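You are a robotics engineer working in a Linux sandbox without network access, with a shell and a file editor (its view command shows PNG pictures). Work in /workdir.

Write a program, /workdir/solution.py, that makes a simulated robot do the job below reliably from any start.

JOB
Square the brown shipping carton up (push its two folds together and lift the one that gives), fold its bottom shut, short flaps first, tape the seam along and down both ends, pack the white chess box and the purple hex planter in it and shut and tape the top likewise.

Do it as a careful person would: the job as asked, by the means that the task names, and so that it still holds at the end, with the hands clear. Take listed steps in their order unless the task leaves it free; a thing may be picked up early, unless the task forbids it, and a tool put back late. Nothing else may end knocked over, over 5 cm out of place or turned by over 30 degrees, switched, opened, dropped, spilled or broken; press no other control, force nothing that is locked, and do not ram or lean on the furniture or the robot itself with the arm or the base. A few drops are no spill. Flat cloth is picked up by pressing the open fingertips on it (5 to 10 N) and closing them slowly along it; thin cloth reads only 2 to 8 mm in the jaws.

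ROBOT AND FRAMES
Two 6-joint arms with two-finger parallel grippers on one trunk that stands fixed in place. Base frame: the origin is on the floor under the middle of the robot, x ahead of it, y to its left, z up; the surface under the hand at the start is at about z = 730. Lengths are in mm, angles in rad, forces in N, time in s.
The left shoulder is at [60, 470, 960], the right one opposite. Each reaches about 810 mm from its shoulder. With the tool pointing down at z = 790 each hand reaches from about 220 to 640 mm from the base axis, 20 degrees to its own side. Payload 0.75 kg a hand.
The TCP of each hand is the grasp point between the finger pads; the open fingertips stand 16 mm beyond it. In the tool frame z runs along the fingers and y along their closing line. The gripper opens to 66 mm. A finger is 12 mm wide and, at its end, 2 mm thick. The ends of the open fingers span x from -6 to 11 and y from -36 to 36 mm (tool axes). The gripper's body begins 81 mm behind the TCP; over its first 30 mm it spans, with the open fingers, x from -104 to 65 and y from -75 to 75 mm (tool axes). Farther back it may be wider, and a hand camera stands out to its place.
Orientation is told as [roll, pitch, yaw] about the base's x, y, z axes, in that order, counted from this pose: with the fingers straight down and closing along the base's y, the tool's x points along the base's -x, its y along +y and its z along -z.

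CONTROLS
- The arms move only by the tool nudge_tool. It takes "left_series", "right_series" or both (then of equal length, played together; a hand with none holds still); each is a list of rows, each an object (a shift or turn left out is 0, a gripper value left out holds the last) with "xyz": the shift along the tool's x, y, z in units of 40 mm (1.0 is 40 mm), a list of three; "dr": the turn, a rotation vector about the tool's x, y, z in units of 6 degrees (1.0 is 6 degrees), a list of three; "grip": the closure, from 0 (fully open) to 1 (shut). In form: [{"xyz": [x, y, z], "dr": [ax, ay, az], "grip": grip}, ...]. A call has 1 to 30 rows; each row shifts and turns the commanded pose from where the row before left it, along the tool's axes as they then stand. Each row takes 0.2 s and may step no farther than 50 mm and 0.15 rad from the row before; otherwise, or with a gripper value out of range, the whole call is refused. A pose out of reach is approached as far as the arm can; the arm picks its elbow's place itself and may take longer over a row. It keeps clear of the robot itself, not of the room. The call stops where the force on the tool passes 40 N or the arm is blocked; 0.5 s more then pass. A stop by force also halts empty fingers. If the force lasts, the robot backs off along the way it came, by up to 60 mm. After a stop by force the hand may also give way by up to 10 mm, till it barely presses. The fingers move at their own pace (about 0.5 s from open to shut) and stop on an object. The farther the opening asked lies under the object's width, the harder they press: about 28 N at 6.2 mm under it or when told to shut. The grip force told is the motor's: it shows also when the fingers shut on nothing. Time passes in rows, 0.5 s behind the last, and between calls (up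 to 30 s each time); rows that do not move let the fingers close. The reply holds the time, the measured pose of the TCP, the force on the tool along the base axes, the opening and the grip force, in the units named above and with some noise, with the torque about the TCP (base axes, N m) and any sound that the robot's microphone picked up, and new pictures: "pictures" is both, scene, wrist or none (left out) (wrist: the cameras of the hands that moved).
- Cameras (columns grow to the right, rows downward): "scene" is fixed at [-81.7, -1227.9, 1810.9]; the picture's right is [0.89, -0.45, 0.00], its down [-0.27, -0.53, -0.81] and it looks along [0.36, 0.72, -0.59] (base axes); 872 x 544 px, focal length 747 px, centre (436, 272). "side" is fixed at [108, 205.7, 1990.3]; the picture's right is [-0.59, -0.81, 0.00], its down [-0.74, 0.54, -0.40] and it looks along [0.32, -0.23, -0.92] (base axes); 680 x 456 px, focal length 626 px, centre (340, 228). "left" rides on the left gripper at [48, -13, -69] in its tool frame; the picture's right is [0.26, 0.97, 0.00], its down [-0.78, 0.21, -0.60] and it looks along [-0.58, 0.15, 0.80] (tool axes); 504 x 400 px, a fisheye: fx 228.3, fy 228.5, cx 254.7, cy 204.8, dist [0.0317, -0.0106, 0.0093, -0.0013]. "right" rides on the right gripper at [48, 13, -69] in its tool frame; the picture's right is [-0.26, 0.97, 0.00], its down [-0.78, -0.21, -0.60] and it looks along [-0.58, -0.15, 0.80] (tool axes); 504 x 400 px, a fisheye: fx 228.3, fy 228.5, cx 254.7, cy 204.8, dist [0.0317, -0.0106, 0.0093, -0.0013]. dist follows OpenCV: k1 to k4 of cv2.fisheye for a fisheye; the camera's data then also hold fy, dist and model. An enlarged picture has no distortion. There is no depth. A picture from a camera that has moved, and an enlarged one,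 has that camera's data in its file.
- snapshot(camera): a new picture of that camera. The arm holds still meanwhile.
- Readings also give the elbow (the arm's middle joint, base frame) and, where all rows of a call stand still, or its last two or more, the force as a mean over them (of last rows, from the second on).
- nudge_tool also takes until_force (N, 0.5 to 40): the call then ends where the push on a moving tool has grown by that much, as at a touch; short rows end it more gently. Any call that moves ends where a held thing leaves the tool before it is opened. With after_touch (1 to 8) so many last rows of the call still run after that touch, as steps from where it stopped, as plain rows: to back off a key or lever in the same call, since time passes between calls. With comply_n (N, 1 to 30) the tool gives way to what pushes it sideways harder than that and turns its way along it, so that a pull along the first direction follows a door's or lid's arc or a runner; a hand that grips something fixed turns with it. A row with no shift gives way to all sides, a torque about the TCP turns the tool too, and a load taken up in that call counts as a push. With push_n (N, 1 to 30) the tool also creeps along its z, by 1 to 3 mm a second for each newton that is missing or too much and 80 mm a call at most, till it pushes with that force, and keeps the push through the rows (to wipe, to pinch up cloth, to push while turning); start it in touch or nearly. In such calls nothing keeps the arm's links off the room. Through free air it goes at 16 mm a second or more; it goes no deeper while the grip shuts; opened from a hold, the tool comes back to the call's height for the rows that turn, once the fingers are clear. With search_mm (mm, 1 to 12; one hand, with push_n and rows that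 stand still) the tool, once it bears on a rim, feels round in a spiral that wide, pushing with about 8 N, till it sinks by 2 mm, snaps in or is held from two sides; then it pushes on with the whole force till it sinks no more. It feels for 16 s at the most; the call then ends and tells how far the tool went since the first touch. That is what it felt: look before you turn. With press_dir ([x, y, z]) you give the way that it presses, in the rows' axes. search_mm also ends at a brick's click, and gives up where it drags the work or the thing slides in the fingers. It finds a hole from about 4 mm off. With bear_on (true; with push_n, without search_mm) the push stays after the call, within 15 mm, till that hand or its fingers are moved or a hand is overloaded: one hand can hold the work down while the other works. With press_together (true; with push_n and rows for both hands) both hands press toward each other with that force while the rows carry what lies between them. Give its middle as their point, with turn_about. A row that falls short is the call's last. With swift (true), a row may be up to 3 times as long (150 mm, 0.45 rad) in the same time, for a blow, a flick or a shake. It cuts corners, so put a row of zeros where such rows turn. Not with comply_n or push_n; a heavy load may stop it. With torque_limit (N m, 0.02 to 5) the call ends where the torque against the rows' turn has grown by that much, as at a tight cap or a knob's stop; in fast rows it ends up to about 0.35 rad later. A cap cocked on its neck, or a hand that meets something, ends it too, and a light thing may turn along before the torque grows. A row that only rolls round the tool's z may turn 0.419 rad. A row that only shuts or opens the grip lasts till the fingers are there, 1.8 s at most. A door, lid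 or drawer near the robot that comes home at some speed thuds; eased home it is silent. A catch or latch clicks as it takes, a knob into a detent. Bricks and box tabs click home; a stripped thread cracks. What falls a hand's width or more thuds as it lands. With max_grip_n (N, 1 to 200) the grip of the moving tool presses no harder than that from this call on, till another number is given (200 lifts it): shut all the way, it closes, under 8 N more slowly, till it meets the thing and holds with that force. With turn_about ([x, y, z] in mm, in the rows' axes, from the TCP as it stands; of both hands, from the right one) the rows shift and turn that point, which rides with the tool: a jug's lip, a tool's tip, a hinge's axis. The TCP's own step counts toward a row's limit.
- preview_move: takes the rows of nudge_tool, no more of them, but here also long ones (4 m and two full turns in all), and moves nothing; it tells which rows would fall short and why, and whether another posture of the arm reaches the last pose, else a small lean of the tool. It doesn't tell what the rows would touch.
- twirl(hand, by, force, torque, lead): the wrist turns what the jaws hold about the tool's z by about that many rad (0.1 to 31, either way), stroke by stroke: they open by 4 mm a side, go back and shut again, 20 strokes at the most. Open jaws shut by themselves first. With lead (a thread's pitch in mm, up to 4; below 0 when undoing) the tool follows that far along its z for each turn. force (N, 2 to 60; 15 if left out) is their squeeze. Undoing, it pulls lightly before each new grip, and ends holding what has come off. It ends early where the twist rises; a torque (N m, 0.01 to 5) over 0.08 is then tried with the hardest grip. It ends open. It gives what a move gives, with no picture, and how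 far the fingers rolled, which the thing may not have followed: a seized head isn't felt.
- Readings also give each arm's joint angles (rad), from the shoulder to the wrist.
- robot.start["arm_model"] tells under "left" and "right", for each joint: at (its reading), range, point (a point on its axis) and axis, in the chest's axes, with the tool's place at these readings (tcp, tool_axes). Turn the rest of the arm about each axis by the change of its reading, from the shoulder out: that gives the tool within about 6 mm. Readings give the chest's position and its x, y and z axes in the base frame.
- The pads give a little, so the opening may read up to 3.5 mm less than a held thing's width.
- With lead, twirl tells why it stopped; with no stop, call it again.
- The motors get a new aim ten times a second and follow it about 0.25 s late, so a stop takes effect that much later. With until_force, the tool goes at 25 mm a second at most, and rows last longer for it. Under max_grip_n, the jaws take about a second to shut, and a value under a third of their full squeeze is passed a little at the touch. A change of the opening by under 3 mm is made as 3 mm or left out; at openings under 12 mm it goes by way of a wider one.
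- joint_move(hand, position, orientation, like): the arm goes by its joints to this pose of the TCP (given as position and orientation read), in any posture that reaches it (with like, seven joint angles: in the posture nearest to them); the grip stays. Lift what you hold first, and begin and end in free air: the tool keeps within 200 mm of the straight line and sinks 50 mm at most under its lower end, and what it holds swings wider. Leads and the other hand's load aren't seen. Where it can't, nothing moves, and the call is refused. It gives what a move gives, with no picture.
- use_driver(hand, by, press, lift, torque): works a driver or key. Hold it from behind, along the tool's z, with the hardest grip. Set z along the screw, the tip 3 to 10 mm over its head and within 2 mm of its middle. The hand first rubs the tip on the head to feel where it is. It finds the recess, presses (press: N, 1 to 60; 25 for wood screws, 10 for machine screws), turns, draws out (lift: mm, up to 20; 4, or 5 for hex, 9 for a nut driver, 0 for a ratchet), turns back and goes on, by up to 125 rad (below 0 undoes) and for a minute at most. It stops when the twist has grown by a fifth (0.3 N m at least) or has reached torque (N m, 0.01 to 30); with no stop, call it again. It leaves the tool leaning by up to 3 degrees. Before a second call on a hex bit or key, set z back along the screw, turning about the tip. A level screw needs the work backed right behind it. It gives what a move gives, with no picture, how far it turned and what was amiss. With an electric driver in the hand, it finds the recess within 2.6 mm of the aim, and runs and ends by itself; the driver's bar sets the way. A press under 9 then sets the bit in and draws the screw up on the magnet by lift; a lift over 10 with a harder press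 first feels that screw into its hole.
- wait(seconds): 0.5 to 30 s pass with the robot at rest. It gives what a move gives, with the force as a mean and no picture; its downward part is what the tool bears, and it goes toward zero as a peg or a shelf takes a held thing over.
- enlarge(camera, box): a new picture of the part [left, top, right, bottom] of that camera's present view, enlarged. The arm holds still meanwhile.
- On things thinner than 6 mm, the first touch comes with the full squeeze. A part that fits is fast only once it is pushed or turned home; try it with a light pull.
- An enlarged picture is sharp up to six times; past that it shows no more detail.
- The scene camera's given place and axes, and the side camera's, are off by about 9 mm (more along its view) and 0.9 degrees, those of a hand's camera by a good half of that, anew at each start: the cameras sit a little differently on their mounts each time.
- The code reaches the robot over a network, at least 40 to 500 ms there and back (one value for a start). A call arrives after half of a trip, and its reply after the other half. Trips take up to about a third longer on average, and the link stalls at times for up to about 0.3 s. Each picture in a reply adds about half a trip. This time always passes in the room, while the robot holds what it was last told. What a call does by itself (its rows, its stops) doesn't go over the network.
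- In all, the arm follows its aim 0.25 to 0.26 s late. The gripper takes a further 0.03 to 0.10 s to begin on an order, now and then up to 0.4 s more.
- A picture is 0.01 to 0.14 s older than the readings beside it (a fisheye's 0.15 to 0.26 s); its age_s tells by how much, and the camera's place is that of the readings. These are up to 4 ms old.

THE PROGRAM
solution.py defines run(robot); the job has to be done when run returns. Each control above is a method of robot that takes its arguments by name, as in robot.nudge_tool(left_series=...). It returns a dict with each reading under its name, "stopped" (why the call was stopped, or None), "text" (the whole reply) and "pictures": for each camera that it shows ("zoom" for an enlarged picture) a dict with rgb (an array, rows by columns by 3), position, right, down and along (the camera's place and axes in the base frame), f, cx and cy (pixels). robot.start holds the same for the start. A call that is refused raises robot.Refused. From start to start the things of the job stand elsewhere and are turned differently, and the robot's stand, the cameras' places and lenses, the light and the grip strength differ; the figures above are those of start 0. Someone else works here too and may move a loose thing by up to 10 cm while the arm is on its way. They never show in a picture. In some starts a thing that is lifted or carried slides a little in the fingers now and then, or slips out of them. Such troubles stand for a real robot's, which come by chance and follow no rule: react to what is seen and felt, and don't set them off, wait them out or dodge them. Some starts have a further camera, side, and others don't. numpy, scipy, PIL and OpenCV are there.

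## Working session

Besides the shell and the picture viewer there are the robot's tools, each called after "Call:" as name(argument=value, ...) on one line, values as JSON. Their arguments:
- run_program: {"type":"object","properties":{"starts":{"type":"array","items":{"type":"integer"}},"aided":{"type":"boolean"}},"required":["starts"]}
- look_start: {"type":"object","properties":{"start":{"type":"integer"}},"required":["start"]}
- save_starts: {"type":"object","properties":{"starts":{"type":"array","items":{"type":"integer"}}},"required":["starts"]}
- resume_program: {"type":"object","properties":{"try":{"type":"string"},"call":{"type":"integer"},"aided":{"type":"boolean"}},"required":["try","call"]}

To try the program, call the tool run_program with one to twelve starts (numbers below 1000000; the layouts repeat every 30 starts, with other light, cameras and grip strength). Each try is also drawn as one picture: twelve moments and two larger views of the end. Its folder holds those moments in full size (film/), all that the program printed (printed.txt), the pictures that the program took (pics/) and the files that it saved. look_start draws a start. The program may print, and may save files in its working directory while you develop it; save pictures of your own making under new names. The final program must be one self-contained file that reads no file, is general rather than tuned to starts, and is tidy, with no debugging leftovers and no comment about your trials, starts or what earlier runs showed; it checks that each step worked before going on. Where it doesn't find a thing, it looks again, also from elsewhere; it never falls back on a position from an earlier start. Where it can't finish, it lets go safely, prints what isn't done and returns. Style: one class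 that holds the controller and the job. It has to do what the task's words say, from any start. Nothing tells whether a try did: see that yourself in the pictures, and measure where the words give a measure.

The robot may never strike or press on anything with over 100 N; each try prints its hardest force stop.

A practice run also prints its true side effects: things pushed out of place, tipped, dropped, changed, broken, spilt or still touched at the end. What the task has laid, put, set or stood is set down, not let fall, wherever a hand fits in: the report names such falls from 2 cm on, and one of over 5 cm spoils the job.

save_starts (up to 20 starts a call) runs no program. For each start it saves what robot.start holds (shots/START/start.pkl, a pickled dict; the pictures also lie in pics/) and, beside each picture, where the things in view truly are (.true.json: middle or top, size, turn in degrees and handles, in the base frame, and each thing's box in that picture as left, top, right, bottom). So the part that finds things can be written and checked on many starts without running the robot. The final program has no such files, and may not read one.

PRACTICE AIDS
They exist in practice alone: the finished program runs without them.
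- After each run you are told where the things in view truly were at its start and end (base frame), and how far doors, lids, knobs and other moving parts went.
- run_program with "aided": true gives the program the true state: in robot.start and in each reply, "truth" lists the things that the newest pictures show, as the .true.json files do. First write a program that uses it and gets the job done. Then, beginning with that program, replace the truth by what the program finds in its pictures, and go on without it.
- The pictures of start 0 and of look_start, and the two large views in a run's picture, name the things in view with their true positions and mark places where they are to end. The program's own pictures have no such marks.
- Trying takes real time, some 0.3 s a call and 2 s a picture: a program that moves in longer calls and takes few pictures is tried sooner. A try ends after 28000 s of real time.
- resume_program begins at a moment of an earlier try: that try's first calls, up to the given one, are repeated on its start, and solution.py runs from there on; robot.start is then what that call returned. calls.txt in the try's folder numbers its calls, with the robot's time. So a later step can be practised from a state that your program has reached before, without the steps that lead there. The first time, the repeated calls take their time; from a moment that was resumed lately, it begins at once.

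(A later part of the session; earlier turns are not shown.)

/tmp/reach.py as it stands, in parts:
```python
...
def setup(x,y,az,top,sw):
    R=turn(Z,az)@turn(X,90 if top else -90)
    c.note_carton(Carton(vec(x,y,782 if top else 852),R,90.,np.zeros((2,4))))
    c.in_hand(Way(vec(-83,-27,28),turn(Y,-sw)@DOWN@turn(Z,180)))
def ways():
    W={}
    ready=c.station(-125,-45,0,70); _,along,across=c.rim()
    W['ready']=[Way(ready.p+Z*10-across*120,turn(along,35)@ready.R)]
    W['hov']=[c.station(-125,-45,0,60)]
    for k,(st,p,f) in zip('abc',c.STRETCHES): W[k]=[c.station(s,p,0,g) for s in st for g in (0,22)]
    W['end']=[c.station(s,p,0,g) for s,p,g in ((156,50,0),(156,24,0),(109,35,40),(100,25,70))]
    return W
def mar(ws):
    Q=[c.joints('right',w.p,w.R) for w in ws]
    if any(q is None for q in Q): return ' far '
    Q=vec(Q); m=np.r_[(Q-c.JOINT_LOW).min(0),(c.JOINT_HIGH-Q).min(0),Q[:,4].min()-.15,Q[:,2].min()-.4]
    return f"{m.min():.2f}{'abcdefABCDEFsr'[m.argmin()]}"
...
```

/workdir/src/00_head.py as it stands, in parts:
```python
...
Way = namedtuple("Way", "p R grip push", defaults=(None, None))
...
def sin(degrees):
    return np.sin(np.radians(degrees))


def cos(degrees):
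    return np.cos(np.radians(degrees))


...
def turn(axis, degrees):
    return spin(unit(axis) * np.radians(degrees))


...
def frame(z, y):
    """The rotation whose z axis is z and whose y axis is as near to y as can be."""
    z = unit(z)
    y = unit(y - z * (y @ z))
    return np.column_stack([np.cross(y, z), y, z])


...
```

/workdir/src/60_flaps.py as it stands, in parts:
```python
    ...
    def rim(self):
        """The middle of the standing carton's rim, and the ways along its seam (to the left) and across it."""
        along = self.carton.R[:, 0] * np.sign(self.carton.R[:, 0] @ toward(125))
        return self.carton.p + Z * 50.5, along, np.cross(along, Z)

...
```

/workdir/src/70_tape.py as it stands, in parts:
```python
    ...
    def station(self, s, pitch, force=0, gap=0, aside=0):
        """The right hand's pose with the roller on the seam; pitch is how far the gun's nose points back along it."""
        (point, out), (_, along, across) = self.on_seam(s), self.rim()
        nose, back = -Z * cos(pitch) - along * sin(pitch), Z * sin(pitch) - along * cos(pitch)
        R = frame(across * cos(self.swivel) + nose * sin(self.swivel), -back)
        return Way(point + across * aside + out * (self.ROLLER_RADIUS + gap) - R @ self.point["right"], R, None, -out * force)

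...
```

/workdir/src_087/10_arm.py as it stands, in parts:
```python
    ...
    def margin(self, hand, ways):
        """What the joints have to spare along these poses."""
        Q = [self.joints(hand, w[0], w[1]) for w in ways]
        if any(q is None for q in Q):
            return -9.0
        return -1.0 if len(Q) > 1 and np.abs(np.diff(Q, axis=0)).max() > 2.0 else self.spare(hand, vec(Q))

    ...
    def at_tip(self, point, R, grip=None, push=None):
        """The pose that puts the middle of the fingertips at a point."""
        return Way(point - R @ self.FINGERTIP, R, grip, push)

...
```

```bash
cd /workdir && ls runs/088_start10 | head; sed -n '232,243p' runs/088_start10/calls.txt | cut -c1-220; tools/s 088 14 "step3" | grep -A14 "] held" | head -22 | cut -c1-150; tools/s 088 11 "step7" | grep -A30 "heard: snap" | cut -c1-230 | head -14
```

```text
calls.txt
film
film.png
log.txt
marks.pkl
pics
printed.txt
shots.txt
solution.py
232 416.3 s snapshot
233 418.2 s nudge_tool
234 419.4 s wait
235 419.6 s snapshot
236 420.8 s nudge_tool
237 422.1 s nudge_tool
238 425.5 s nudge_tool
239 429.0 s nudge_tool
240 430.5 s nudge_tool
241 431.7 s wait
242 431.9 s snapshot
243 440.1 s nudge_tool
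[195 333.0] held w87 B[90 91 89 90] c(373,-113,851) |l p(317,-72,922) lag(6,-4,-1) w30 |r p(328,-470,1049) lag(2,0,1) w66
  carton 0.93/271 at(366,-113,852) az-40 w87 (100,90,88,88) err(-1,-1,0) 0.6 true w87 B[90 91 89 90]
  locate tape  True at(806,-606) err(0,4) 1
  locate tape  True at(805,-607) err(-1,2) 0
    STOP t=364.2 stopped in row 14 (right hand): the held thing left the tool; the commanded pose is now the measured one
SLIP tape gun [ 724.72 -625.72  863.86] 366.5
  locate tape  True at(781,-629) err(1,2) 1
  locate tape  True at(780,-630) err(0,1) 0
  gun 0.83/85 p(-83,-27,24) tilt53 err(1,5,1) rot(-1,0,-1) lag(6,-6,22)
[232 389.1] ==== gun (real 323)
  gun 0.87/90 p(-83,-26,24) tilt53 err(-1,1,1) rot(1,0,-1) lag(0,-1,0)
  gun 0.78/81 p(-83,-26,24) tilt53 err(2,1,0) rot(0,0,-1) lag(1,-5,2)
  carton 0.84/64 at(368,-115,852) az-40 w87 (100,90,88,88) err(1,-1,1) 0.3 true w87 B[90 91 83 84]
touch rol(-123,1,-48) err(1,-1,-3) lag(4,0,4) tr(-6,-2,0) F0.3 g-57 c(1,0) B[90 91 82 84] t53 R0
-157 rol(-123,1,-48) err(1,-2,-3) lag(1,-2,0) tr(-6,-3,0) F2.9 g-56 c(2,1) B[90 91 82 84] t53 R1
--
[428 632.5] held w89 B[90 90 86 87] T[0 -0 3 -2] c(391,-134,851) |l p(324,-88,925) lag(15,-9,-4) w28 |r p(328,-471,1050) lag(2,1,0) w66
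  carton 0.90/295 at(383,-133,851) az-37 w90 (100,90,88,88) err(-1,0,0) 0.6 true w89 B[90 90 86 87] T[0 -0 3 -2]
  locate tape  True at(811,-611) err(1,2) 0
  locate tape  True at(810,-611) err(0,3) -0
  gun 0.79/72 p(-84,-26,22) tilt51 err(2,6,-2) rot(-2,0,-2) lag(9,-4,25)
[451 670.9] ==== gun (real 641)
    heard: snap t=1065.1
    right hand out of reach, approached as far as the arm can: row 1 (row 1: joint 6 at its end (1 is at the shoulder); short by 16.0 mm and 0.052 rad) t=1106.6
    right hand out of reach, approached as far as the arm can: row 4 (row 4: joint 6 at its end (1 is at the shoulder); short by 10.0 mm and 0.14 rad) t=1110.5
    right hand out of reach, approached as far as the arm can: row 3 (row 3: joint 6 at its end (1 is at the shoulder); short by 3.0 mm and 0.07 rad) t=1114.2
 1.2)]
              ~~~~~~~~~^^^^^^^^^^^^^^^^^^^^^^^^^^^^^^^^^^^^^^^^^^^^^^^^^^^^^^^
  File "solution.py", line 534, in peek
    self.travel(hand, Way(*self.forward(hand, q), None if len(self.held[hand]) else 0))
    ~~~~~~~~~~~^^^^^^^^^^^^^^^^^^^^^^^^^^^^^^^^^^^^^^^^^^^^^^^^^^^^^^^^^^^^^^^^^^^^^^^^
  File "solution.py", line 445, in travel
    raise Unfinished(f"the {hand} hand is held up on its way to {way.p.round()}")
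RuntimeError: the right hand is held up on its way to [ 440. -227.  967.]
   carton 0.62/25 at(361,-123,782) az-42 w87 (90,90,90,90)(93,91,88,88) err(-1,-1,0) 0.2 true w87 B[93 ? 90 90] T[99 92 91 89]
    right hand out of reach, approached as far as the arm can: row 20 (row 20: joint 6 at its end (1 is at the shoulder); short by 20.0 mm and 0.07 rad) t=1123.4
```

```bash
cd /workdir && python - <<'E'
import json,numpy as np
np.set_printoptions(precision=2,suppress=True,linewidth=200)
for l in open('runs/088_start11/shots.txt'):
    d=json.loads(l)
    if 590<d['n']<607 or d['n']>725: print(d['n'],round(d['clock']),d['cams'],np.array(d['q']['right']),np.array(d['pose']['right'][0]).round())
E
tail -22 runs/088_start11/calls.txt | head -14 | tr '\n' ';'; ls runs/088_start10/film; python tools/mont.py 2>&1 | tail -3; cat tools/mont.py | head -20
```

```text
591 912 ['right'] [ 0.36 -0.18  2.24  0.88  0.74  2.35] [ 361. -246.  981.]
594 916 ['right'] [-0.49  0.32  1.93  0.91  0.35  1.31] [ 532. -659.  888.]
597 920 ['right'] [-0.48  0.45  2.13  2.17  0.18  0.74] [ 489. -660.  797.]
606 934 ['right'] [-0.46  0.35  2.    0.9   0.17  2.05] [ 516. -666.  856.]
734 1097 ['left'] [-0.4   0.45  2.14  0.06 -0.12  3.04] [ 489. -654.  795.]
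737 1102 ['left'] [-0.4   0.44  2.14  0.06 -0.12  3.04] [ 489. -654.  796.]
740 1108.2 s wait;741 1109.1 s joint_move;742 1110.5 s nudge_tool;743 1112.1 s wait;744 1113.0 s joint_move;745 1114.2 s nudge_tool;746 1115.9 s wait;747 1116.7 s joint_move;748 1117.5 s nudge_tool;749 1118.8 s nudge_tool;750 1123.4 s nudge_tool;751 1125.0 s wait;752 1125.8 s joint_move;753 1126.6 s nudge_tool;00_0s.png
01_37s.png
02_99s.png
03_148s.png
04_199s.png
05_248s.png
06_304s.png
07_422s.png
08_495s.png
09_579s.png
10_718s.png
11_814s.png
  File "/workdir/tools/mont.py", line 13, in <module>
    run=pats.pop(0)
IndexError: pop from empty list
#!/usr/bin/env python3
"""mont.py RUN [pattern ...] [-c cols] [-w cellwidth]: montage of a run's pictures -> view/a.png"""
import sys, glob, os, re
from PIL import Image, ImageDraw
a=sys.argv[1:]; cols=3; w=480; out='view/a.png'; pats=[]; lo=-1; hi=1e9
while a:
    x=a.pop(0)
    if x=='-c': cols=int(a.pop(0))
    elif x=='-w': w=int(a.pop(0))
    elif x=='-o': out=a.pop(0)
    elif x=='-r': lo=int(a.pop(0)); hi=int(a.pop(0))
    else: pats.append(x)
run=pats.pop(0)
d=sorted(glob.glob('/workdir/runs/*'))[-1] if run=='L' else sorted(glob.glob(f'/workdir/runs/{run}*'))[0]
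fs=[]
for p in pats or ['']:
    fs+=sorted(glob.glob(f'{d}/{p}') if '/' in p else glob.glob(f'{d}/pics/*{p}*.png'))
def num(f):
    m=re.match(r'\d+',os.path.basename(f)); return int(m.group()) if m else 0
fs=[f for f in fs if lo<=num(f)<=hi]
```

```bash
cd /workdir && python - <<'E'
from PIL import Image
im=Image.open('runs/088_start10/film.png'); print(im.size)
w,h=im.size
im.crop((0,int(h*.5),w,h)).resize((1400,int(1400*h*.5/w))).save('view/a.png')
E
tools/s 088 10 "SLIP" 4; grep -n -B6 -A3 "61[2-9]\.[0-9] s" runs/088_start10/calls.txt | head -14 | tr '\n' ';'; python - <<'E'
import json
for l in open('/workdir/runs/088_start10/shots.txt'):
    d=json.loads(l)
    if d['clock']>616:
        g=[t for t in d['truth'] or [] if 'gun' in t['name']]
        if g: print(d['n'],d['cams'],g[0]); break
E
```

```text
(1280, 1000)
SLIP tape gun [ 563.15 -211.36 1141.99] 616.8
  locate tape  False
  locate tape  False
  locate tape  False
392-392 597.6 s wait;393-393 597.8 s snapshot;394-394 599.7 s nudge_tool;395-395 601.2 s nudge_tool;396-396 602.3 s nudge_tool;397-397 606.3 s nudge_tool;398:398 614.1 s nudge_tool;399:399 615.9 s wait;400:400 616.8 s joint_move;401:401 619.4 s nudge_tool;402-402 620.6 s wait;403-403 620.9 s snapshot;404-404 622.9 s nudge_tool;403 ['right'] {'name': 'blue tape gun', 'centre': [528.0, -289.0, 757.0], 'size': [307.0, 125.0, 58.0], 'yaw': 83.0, 'tilt': 176, 'foot_top_z': [716.0, 798.0], 'handles': [[499.0, -379.0, 751.0]]}
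```

View /workdir/view/a.png

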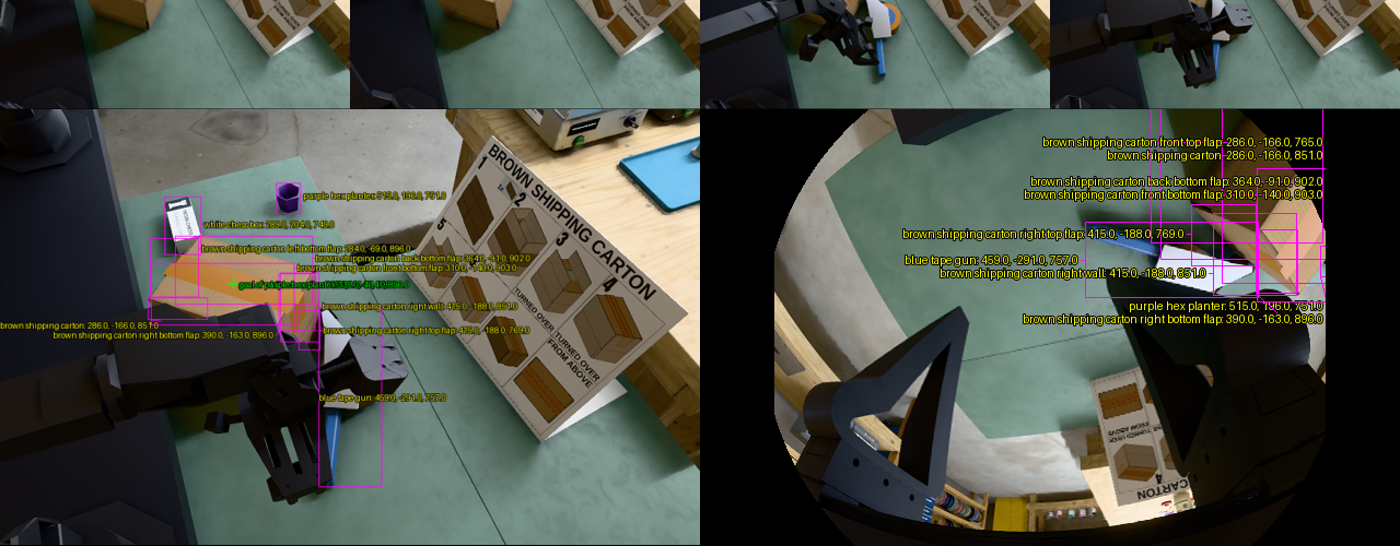

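```bash
cd /workdir && tools/build >/dev/null && cat > /tmp/r2.py <<'E'
exec(open('/tmp/reach.py').read().split("if __name__")[0])
def left():
    middle,along,across=c.rim()
    a=max(c.margin('left',[c.at_tip(middle+along*50+Z*h,R) for h in (78,3)]) for R in (frame(-along*sin(37)-Z*cos(37),s*across) for s in (1,-1)) if R[2,0]<0)
    spot,ahead=middle+along*65+across*54,-.46*along-.89*across
    b=max(c.margin('left',[c.at_tip(spot+Z*h,frame(ahead*sin(58)-Z*cos(58),s*np.cross(Z,ahead))) for h in (60,0)]) for s in (1,-1))
    return min(a,b)
for az in (-37,-42,-47):
    print('az',az,' x=',*range(320,400,15))
    for y in range(-80,-185,-20):
        row=[]
        for x in range(320,400,15):
            m=[];l=[]
            for top in (0,1):
                setup(x,y,az,top,55); W=ways(); del W['ready']
                m.append(min((c.margin('right',w),k) for k,w in W.items())); l.append(left())
            m=min(m); row.append(f"{max(m[0],-.9):5.2f}{m[1][0]}/{max(min(l),-.9):5.2f}")
        print(y,'  '.join(row))
setup(373,-128,-39,0,54); _,along,across=c.rim()
for pitch,gap in ((-45,70),(-45,45),(-30,60),(-20,60)):
    r=c.station(-125,pitch,0,gap)
    print(pitch,gap,[[mar([Way(r.p+Z*10-across*k*lean,turn(along,lean)@r.R)]) for lean in (35,20,5)] for k in (3.4,5)])
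E
python /tmp/r2.py; python - <<'E'
import json
last=None
for l in open('/workdir/runs/088_start10/shots.txt'):
    d=json.loads(l)
    if d['clock']>616:
        g=[t['centre'] for t in d['truth'] or [] if 'gun' in t['name'] or 'inside' in t['name']]
        if g!=last and len(g)==2: print(d['n'],round(d['clock']),d['cams'],g); last=g
E
```

```text
az -37  x= 320 335 350 365 380 395Traceback (most recent call last):
  File "/tmp/r2.py", line 15, in <module>
    setup(x,y,az,top,55); W=ways(); del W['ready']
                            ~~~~^^
  File "<string>", line 11, in ways
ValueError: too many values to unpack (expected 3)
Traceback (most recent call last):
  File "<stdin>", line 6, in <module>
KeyError: 'centre'
```

```bash
cd /workdir && ls && wc -l src/*.py && cat src/00_head.py src/10_arm.py
```

```text
dev
pics
runs
shots
solution.py
src
src_087
start0
tests
tools
view
  120 src/00_head.py
  325 src/10_arm.py
  230 src/20_see.py
  138 src/25_shapes.py
   97 src/30_survey.py
  136 src/40_carry.py
  198 src/50_flat.py
   87 src/60_flaps.py
  234 src/70_tape.py
   53 src/80_flip.py
  120 src/85_pack.py
   41 src/90_job.py
    3 src/99_tail.py
 1782 total
"""Squares a flat carton, shuts and tapes its bottom, packs it, and shuts and tapes its top.

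Lengths are in mm, forces in N; angles are in degrees unless they belong to a joint.
"""
from collections import namedtuple
from contextlib import suppress
from itertools import dropwhile, product
from types import SimpleNamespace

import cv2
import numpy as np
from scipy.spatial import ConvexHull
from scipy.spatial.distance import cdist
from scipy.spatial.transform import Rotation

X, Y, Z = np.eye(3)
LEVEL = np.array([1.0, 1.0, 0.0])
DOWN = np.diag([-1.0, 1.0, -1.0])
HANDS = ("left", "right")
TABLE = 730.0
Unfinished, Slipped = RuntimeError, InterruptedError

# A pose of the TCP, with the closure of the grip and the force with which the hand is to push there.
Way = namedtuple("Way", "p R grip push", defaults=(None, None))
# A convex body in its place, with the weights of log red, green and blue by which it stands out (None: it only hides).
Part = namedtuple("Part", "body p R tint")
# The middle and axes of the carton (x along the long walls, y along the tube), the angle between its walls, and
# how far its flaps are folded: those at the -y and the +y end, each on the -x, +x, -z and +z wall.
Carton = namedtuple("Carton", "p R angle flaps")


def vec(*values):
    return np.array(values if len(values) > 1 else values[0], float)


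def norm(v):
    return float(np.linalg.norm(v))


def unit(v):
    return vec(v) / norm(v)


def sin(degrees):
    return np.sin(np.radians(degrees))


def cos(degrees):
    return np.cos(np.radians(degrees))


def wrap(degrees, period=360.0):
    return (degrees + period / 2) % period - period / 2


def heading(v):
    return float(np.degrees(np.arctan2(v[1], v[0])))


def toward(degrees):
    return vec(cos(degrees), sin(degrees), 0)


def spin(rotation_vector):
    return cv2.Rodrigues(vec(rotation_vector))[0]


def swing(axis, angles):
    """The rotations about a unit axis by any array of angles in rad."""
    K = np.cross(np.eye(3), axis)
    angles = np.asarray(angles)[..., None, None]
    return np.eye(3) + np.sin(angles) * K + (1 - np.cos(angles)) * (K @ K)


def turn(axis, degrees):
    return spin(unit(axis) * np.radians(degrees))


def twist(R):
    return Rotation.from_matrix(R).as_rotvec()


def frame(z, y):
    """The rotation whose z axis is z and whose y axis is as near to y as can be."""
    z = unit(z)
    y = unit(y - z * (y @ z))
    return np.column_stack([np.cross(y, z), y, z])


def solid(corners, spacing=9.0, above=-np.inf):
    """A convex body: its faces, and points along its edges (above a height) with the two faces that meet at each."""
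    hull = ConvexHull(vec(corners))
    samples = []
    for face, (triangle, neighbours) in enumerate(zip(hull.simplices, hull.neighbors)):
        for k, other in enumerate(neighbours):
            sides = hull.equations[[face, other]]
            if other > face and sides[0, :3] @ sides[1, :3] < 0.998:
                a, b = hull.points[np.delete(triangle, k)]
                count = round(norm(b - a) / spacing) if max(a[2], b[2]) > above else 0
                samples += [(a + (b - a) * (i + 0.5) / count, unit(b - a), sides) for i in range(count)]
    points, tangents, sides = map(np.array, zip(*samples))
    return SimpleNamespace(faces=np.unique(hull.equations.round(5), axis=0), half=np.abs(hull.points).max(0), corners=hull.points,
                           points=points, tangents=tangents, sides=sides)


def block(*size):
    return solid(vec(list(product((-0.5, 0.5), repeat=3))) * size)


def hiding(parts):
    return [part._replace(tint=None) for part in parts]


def prism(radius, height, sides):
    return solid([toward(360 * k / sides) * radius + Z * z * height for k in range(sides) for z in (-0.5, 0.5)])


class CartonPacker:
    """The controller of the two arms, the vision, and the job."""

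    # ------------------------------------------------------------------ the arms

    SHOULDER = {"left": vec(60, 470, 960), "right": vec(60, -470, 960)}
    UPPER_ARM, FOREARM, HAND, ELBOW_OFFSET = 305.94, 300.0, 200.0, 0.1974
    JOINT_LOW = vec(-3.054, -1.815, 0.035, -3.054, -1.832, -3.054)
    JOINT_HIGH = vec(3.054, 1.2217, 3.106, 3.054, 2.199, 3.054)
    STIFFNESS = vec(43, 265, 227, 10.4, 37.1, 10.4)  # N m per rad
    FRICTION = vec(4.5, 10, 9.5, 3.5, 3, 6) / 1000  # rad by which a joint trails its aim
    UNBORNE = vec(0, 11, 6, 2, 3, 0)  # weight at the hand that each joint's motor doesn't make up for
    EFFORT = vec(450, 450, 350, 120, 160, 60)  # mm of way that a rad of each joint counts as
    FINGERTIP = vec(4, 0, 16)

    def __init__(self, robot):
        self.robot = robot
        self.reading = dict(robot.start)
        self.sounds = []
        self.errors = {h: np.zeros(12) for h in HANDS}  # of the six joints' readings, and of the camera's mount
        self.aim = {h: self.forward(h, self.angles(h)) for h in HANDS}
        self.goal = {h: Way(*self.pose(h)) for h in HANDS}
        self.lead = {h: np.zeros(6) for h in HANDS}
        self.trim = {h: np.zeros(3) for h in HANDS}
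        self.point = {h: self.FINGERTIP for h in HANDS}
        self.load = {h: None for h in HANDS}
        self.held = {h: np.zeros((0, 4)) for h in HANDS}
        self.carried = {h: None for h in HANDS}
        self.adrift = set(HANDS)
        self.tone = {h: np.zeros(3) for h in HANDS}
        self.things = {}
        self.places, self.grasps = {}, {}
        self.carton = None
        self.pinned = None  # the carton's middle, from the left fingertips while these press on it
        self.gun, self.swivel, self.gun_home = None, 0.0, None
        self.dice = np.random.default_rng(0)

    def links(self, hand, q):
        """The point and axis of each joint, and the pose of the TCP, at these joint angles."""
        side = 1 if hand == "right" else -1
        p, R, joints = self.SHOULDER[hand], np.eye(3), []
        chain = ((side * Z, 0, 0), (Y, self.ELBOW_OFFSET, self.UPPER_ARM), (Y, -self.ELBOW_OFFSET, self.FOREARM),
                 (side * Z, 0, 0), (Y, 0, 0), (side * Z, 0, self.HAND))
        for angle, (axis, offset, length) in zip(np.moveaxis(q, -1, 0), chain):
            joints.append((p, R @ axis))
            R = R @ (swing(axis, angle + offset) if angle.ndim else spin(axis * (angle + offset)))
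            p = p + R[..., 2] * length
        return joints, p, R

    def forward(self, hand, q):
        return self.links(hand, q)[1:]

    def joints(self, hand, p, R):
        """The joint angles for a pose of the TCP, or None where the arm is too short."""
        side = 1 if hand == "right" else -1
        w = p - R[:, 2] * self.HAND - self.SHOULDER[hand]
        bend = (w @ w - self.UPPER_ARM ** 2 - self.FOREARM ** 2) / (2 * self.UPPER_ARM * self.FOREARM)
        if abs(bend) > 0.985:
            return None
        elbow = np.arccos(bend)
        waist = np.arctan2(w[1], w[0])
        pitch = (np.arctan2(np.hypot(w[0], w[1]), w[2])
                 - np.arctan2(self.FOREARM * np.sin(elbow), self.UPPER_ARM + self.FOREARM * bend))
        M = (spin(Z * waist) @ spin(Y * (pitch + elbow))).T @ R
        return vec(side * waist, pitch - self.ELBOW_OFFSET, elbow + self.ELBOW_OFFSET,
                   side * np.arctan2(M[1, 2], M[0, 2]), np.arccos(np.clip(M[2, 2], -1, 1)),
                   side * np.arctan2(M[2, 1], -M[2, 0]))

    def spare(self, hand, q):
        """How far, in rad, these joint angles stay from their limits, from a straight elbow and from a wrist flip."""
        q = q - self.errors[hand][:6]
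        return min((q - self.JOINT_LOW).min(), (self.JOINT_HIGH - q).min(), q[..., 4].min() - 0.15, q[..., 2].min() - 0.4)

    def margin(self, hand, ways):
        """What the joints have to spare along these poses."""
        Q = [self.joints(hand, w[0], w[1]) for w in ways]
        if any(q is None for q in Q):
            return -9.0
        return -1.0 if len(Q) > 1 and np.abs(np.diff(Q, axis=0)).max() > 2.0 else self.spare(hand, vec(Q))

    def choose(self, hand, plans, ignore=None):
        """Of (cost, poses) plans, the poses that are cheapest once joint limits and nearby things are counted."""
        best = (np.inf, None)
        for cost, ways in sorted(plans, key=lambda plan: plan[0]):
            margin = self.margin(hand, ways) if cost < best[0] else -1
            if margin > 0.02:
                cost += 200 * max(0, 0.2 - margin)
                if ignore is not None:
                    gap = self.clearance(hand, vec([self.joints(hand, w.p, w.R) for w in ways]), ignore).min()
                    cost += 3 * max(0, 12 - gap)
                best = min(best, (cost, ways), key=lambda plan: plan[0])
        if best[1] is None:
            raise Unfinished(f"the {hand} hand has no posture for the next move")
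        return best[1]

    def angles(self, hand):
        return np.delete(vec(self.reading[hand + "_joint angles"]), 2)

    def true_angles(self, hand):
        return self.angles(hand) + self.errors[hand][:6]

    def pose(self, hand):
        """Where the TCP truly is, by the readings and their known errors."""
        return self.forward(hand, self.true_angles(hand))

    def tip(self, hand):
        p, R = self.pose(hand)
        return p + R @ self.point[hand]

    def width(self, hand):
        return self.reading[hand + "_width"]

    def call(self, name, **arguments):
        reply = getattr(self.robot, name)(**arguments)
        self.reading.update(reply)
        self.sounds += [line for line in reply.get("text", "").split("\n") if line.startswith("heard")]
        return reply

    def leverage(self, hand, q, point):
        """By how many rad each joint gives for each newton at a point of the tool."""
        joints, p, R = self.links(hand, q)
        return vec([np.cross(axis, p + R @ point - at) for at, axis in joints]) / 1000 / self.STIFFNESS[:, None]

    def sag(self, hand, q):
        """By how much the joints give under the arm's weight and its load."""
        sag = self.leverage(hand, q, -100 * Z)[:, 2] * self.UNBORNE
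        if self.load[hand] is not None:
            sag += self.leverage(hand, q, self.load[hand][0])[:, 2] * self.load[hand][1]
        return sag

    def felt(self, hand):
        """The force with which a hand pushes at its working point, going by how far its soft joints give."""
        q = self.true_angles(hand)
        give = self.joints(hand, *self.aim[hand]) - self.angles(hand) - self.sag(hand, q)
        slopes = self.leverage(hand, q, self.point[hand]) / self.FRICTION[:, None]
        return np.linalg.solve(slopes.T @ slopes + np.eye(3) / 100, slopes.T @ (give / self.FRICTION))

    def between(self, hand, a, b, share, by_joints):
        """The pose that lies this share of the way from a to b."""
        if by_joints:
            qa, qb = self.joints(hand, a.p, a.R), self.joints(hand, b.p, b.R)
            if qa is None or qb is None:
                raise Unfinished(f"the {hand} hand can't reach {b.p.round()}")
            p, R = self.forward(hand, qa + (qb - qa) * share)
        else:
            p, R = a.p + (b.p - a.p) * share, a.R @ spin(twist(a.R.T @ b.R) * share)
        pushes = [np.zeros(3) if w.push is None else w.push for w in (a, b)]
        return Way(p, R, b.grip, pushes[0] + (pushes[1] - pushes[0]) * share)

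    def sample(self, routes, step, by_joints):
        """Cuts the hands' routes into equally many poses that lie at most step apart."""
        poses = {h: [] for h in routes}
        last = {h: self.goal[h] for h in routes}
        for i in range(max(map(len, routes.values()))):
            ends = {h: Way(*route[min(i, len(route) - 1)]) for h, route in routes.items()}
            count = 1
            for h, end in ends.items():
                probe = [self.between(h, last[h], end, k / 6, by_joints) for k in range(7)]
                for a, b in zip(probe, probe[1:]):
                    count = max(count, 6 * norm(b.p - a.p) / step, 6 * norm(twist(a.R.T @ b.R)) / 0.135,
                                6 * norm(b.push - a.push) / 4)
            count = int(np.ceil(count - 1e-6))
            for h, end in ends.items():
                poses[h] += [self.between(h, last[h], end, (k + 1) / count, by_joints) for k in range(count)]
            last = ends
        return poses

    def aims(self, hand, poses):
        """What has to be commanded for the soft, sticking joints to pass through these poses."""
        before = self.joints(hand, self.goal[hand].p, self.goal[hand].R)
        lead, aims = self.lead[hand], []
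        for way in poses:
            q = self.joints(hand, way.p, way.R)
            trimmed = self.joints(hand, way.p + self.trim[hand], way.R)
            if q is None or trimmed is None or np.abs(q - before).max() > 1.2:
                raise Unfinished(f"the {hand} hand can't reach {way.p.round()}")
            lead = np.clip(lead + 4 * (q - before), -self.FRICTION, self.FRICTION)
            aimed = (trimmed - self.errors[hand][:6] + lead + self.sag(hand, q)
                     + self.leverage(hand, q, self.point[hand]) @ way.push)
            limited = np.clip(aimed, self.JOINT_LOW + 0.01, self.JOINT_HIGH - 0.01)
            if np.abs(limited - aimed).max() > 0.08:
                raise Unfinished(f"the {hand} hand can't reach {way.p.round()}")
            aims.append(Way(*self.forward(hand, limited), way.grip))
            before = q
        return aims, lead

    def move(self, left=None, right=None, step=42.0, by_joints=False, **options):
        """Moves one hand or both through the given poses; tells whether they got to the end."""
        routes = {h: r if isinstance(r, list) else [r] for h, r in zip(HANDS, (left, right)) if r is not None}
        poses = self.sample(routes, step, by_joints)
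        planned = {h: self.aims(h, poses[h]) for h in routes}
        rows, reached = {h: [] for h in routes}, []
        last = {h: Way(*self.aim[h]) for h in routes}
        for ends in zip(*(planned[h][0] for h in routes)):
            ends = dict(zip(routes, ends))
            count = int(1 + max(max(norm(e.p - last[h].p) / 49, norm(twist(last[h].R.T @ e.R)) / 0.148)
                                for h, e in ends.items()))
            for k in range(count):
                for h, end in ends.items():
                    a, b = last[h], self.between(h, last[h], end, 1 / (count - k), False)
                    row = {"xyz": (a.R.T @ (b.p - a.p) / 40).tolist(),
                           "dr": (np.degrees(twist(a.R.T @ b.R)) / 6).tolist()}
                    rows[h].append(row if b.grip is None else {**row, "grip": float(b.grip)})
                    last[h] = b
                reached.append(dict(last))
        for first in range(0, len(reached), 30):
            series = {h + "_series": rows[h][first:first + 30] for h in routes}
            reply = self.call("nudge_tool", **series, **options)
            if reply["stopped"] or "out of reach" in reply["text"] or "fell short" in reply["text"]:
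                self.call("wait", seconds=1)
                self.adrift.update(routes)
                self.anchor()
                self.check_hands()
                return False
            for h in routes:
                self.aim[h] = reached[first:first + 30][-1][h][:2]
        for h in routes:
            self.goal[h], self.lead[h] = poses[h][-1], planned[h][1]
        self.check_hands()
        return True

    def anchor(self):
        """Tells each hand whose aim is no longer known exactly, in absolute terms, to stay where it is."""
        for hand in sorted(self.adrift):
            self.goal[hand], self.lead[hand], self.trim[hand] = Way(*self.pose(hand)), np.zeros(6), np.zeros(3)
            p, R = self.aim[hand] = self.forward(hand, self.angles(hand) + self.sag(hand, self.true_angles(hand)))
            with suppress(self.robot.Refused):
                self.call("joint_move", hand=hand, position=p.tolist(), like=list(self.reading[hand + "_joint angles"]),
                          orientation=Rotation.from_matrix(R @ DOWN).as_euler("xyz").tolist())
                self.adrift.discard(hand)

    def lag(self, hand):
        """How far the hand's working point still is from where it was sent."""
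        return self.goal[hand].p + self.goal[hand].R @ self.point[hand] - self.tip(hand)

    def shifted(self, hand, by=(0, 0, 0), grip=None):
        return Way(self.goal[hand].p + vec(by), self.goal[hand].R, grip)

    def grip(self, hand, closure, force=200):
        return self.move(**{hand: self.goal[hand]._replace(grip=closure)}, max_grip_n=force)

    def settle(self, hand, tolerance=2.0, axes=np.eye(3)):
        """Corrects the aim of a hand that is free along these axes till it is where it was sent."""
        for _ in range(3):
            lag = self.lag(hand) @ axes.T @ axes
            if norm(lag) < tolerance:
                return
            self.trim[hand] = np.clip(self.trim[hand] + lag, -15, 15)
            self.move(**{hand: self.goal[hand]})

    def at_tip(self, point, R, grip=None, push=None):
        """The pose that puts the middle of the fingertips at a point."""
        return Way(point - R @ self.FINGERTIP, R, grip, push)

    # ------------------------------------------------------------------ ways through the room

    # Balls (x, y, z, radius, in the tool's axes) that fill a shut hand; the first four move with the fingers.
    BALLS = vec((3, 4, 0, 16), (3, -4, 0, 16), (0, 22, -42, 25), (0, -22, -42, 25), (0, 58, -90, 25), (0, -58, -90, 25),
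                (0, 0, -95, 30), (54, 0, -85, 20), (-82, 0, -105, 34), (-40, 0, -120, 30), (0, 0, -145, 38),
                (0, 0, -200, 45))
    ROOM = {"table": [Part(block(1400, 2000, 200), vec(400, 0, TABLE - 100), np.eye(3), None)],
            "platform": [Part(block(600, 1500, 300), vec(-110, 0, 690), np.eye(3), None)]}

    def balls(self, hand, q, with_load=True):
        """Middles and radii of balls that fill the arm, the hand and what it holds."""
        joints, p, R = self.links(hand, q)
        local = np.vstack([self.BALLS, self.held[hand][:None if with_load else 0]])
        local[:4, 1] += np.sign(local[:4, 1]) * self.width(hand) / 2
        shoulder, elbow, wrist = (joints[k][0] for k in (1, 2, 4))
        arm = [wrist + (elbow - wrist) * share for share in (0.25, 0.5, 0.75, 1)] + [(elbow + shoulder) / 2]
        return (np.concatenate([p[..., None, :] + local[:, :3] @ np.swapaxes(R, -1, -2), np.stack(arm, -2)], -2),
                np.append(local[:, 3], np.full(len(arm), 48)))

    def clearance(self, hand, q, ignore=()):
        """How far the arm keeps from the room, the things in it and the other arm."""
        middles, radii = self.balls(hand, q)
        other = HANDS[hand == "left"]
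        others, other_radii = self.balls(other, self.true_angles(other))
        gaps = [(cdist(middles.reshape(-1, 3), others) - other_radii - 12).min(1).reshape(middles.shape[:-1])]
        for part in (part for name, parts in {**self.ROOM, **self.things}.items() if name not in ignore for part in parts):
            beyond = np.abs((middles - part.p) @ part.R) - part.body.half
            gaps.append(np.linalg.norm(np.maximum(beyond, 0), axis=-1) + np.minimum(beyond.max(-1), 0))
        return (np.min(gaps, 0) - radii).min(-1)

    def route(self, hand, way):
        """Joint angles on a short way to a pose that keeps clear of everything."""
        ends = [self.joints(hand, w.p, w.R) for w in (self.goal[hand], way)]
        if ends[0] is None or ends[1] is None:
            raise Unfinished(f"the {hand} hand can't reach {way.p.round()}")
        first, last = ends
        at_ends = self.clearance(hand, vec(ends))
        shares = np.linspace(0, 1, 9)[1:, None]

        def costs(vias):
            stops = np.concatenate([np.broadcast_to(first, (len(vias), 1, 6)), vias,
                                    np.broadcast_to(last, (len(vias), 1, 6))], 1)
            q = (stops[:, :-1, None] + np.diff(stops, axis=1)[:, :, None] * shares).reshape(len(vias), -1, 6)
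            wanted = np.minimum(32, np.minimum(*(gap - 3 + 0.2 * np.linalg.norm((q - end) * self.EFFORT, axis=-1)
                                                 for gap, end in zip(at_ends, ends))))
            outreach = np.sin(q[..., 1] + self.ELBOW_OFFSET) + np.sin(q[..., 1] + q[..., 2])
            lack = np.maximum(wanted - self.clearance(hand, q), 100 * (0.45 - outreach)).max(1).clip(0)
            return np.linalg.norm(np.diff(stops, axis=1) * self.EFFORT, axis=-1).sum(1) + 60 * lack, lack

        best = first + (last - first) * vec(1 / 3, 2 / 3)[:, None]
        if costs(best[None])[1][0] == 0:
            return [last]
        dice = self.dice
        low, high = np.maximum(self.JOINT_LOW + 0.15, vec(-9, -9, 0.6, -9, 0.3, -9)), self.JOINT_HIGH - 0.15
        for scale in (1, 1, 0.6, 0.4, 0.25, 0.15, 0.1):
            vias = best + scale * (dice.normal(size=(160, 2, 6)) + dice.normal(size=(160, 1, 6))) * 90 / self.EFFORT.clip(200)
            vias[:20] = vec(ends) + dice.normal(size=(20, 2, 6)) * 0.08 - vec(0, 0.3, 0, 0, 0, 0)
            vias = np.concatenate([best[None], np.clip(vias, low, high)])
            cost, lack = costs(vias)
            best = vias[cost.argmin()]
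        if lack[cost.argmin()] > 14:
            raise Unfinished(f"the {hand} hand finds no free way to {way.p.round()}")
        return [*best, last]

    def travel(self, hand, way, step=42.0):
        """Takes a hand to a pose through free air."""
        self.trim[hand] = np.zeros(3)
        for _ in range(3):
            ways = [Way(*self.forward(hand, q), way.grip) for q in self.route(hand, way)]
            if self.move(**{hand: ways}, by_joints=True, step=step):
                if hand not in self.adrift:
                    return
                self.anchor()
        raise Unfinished(f"the {hand} hand is held up on its way to {way.p.round()}")
```

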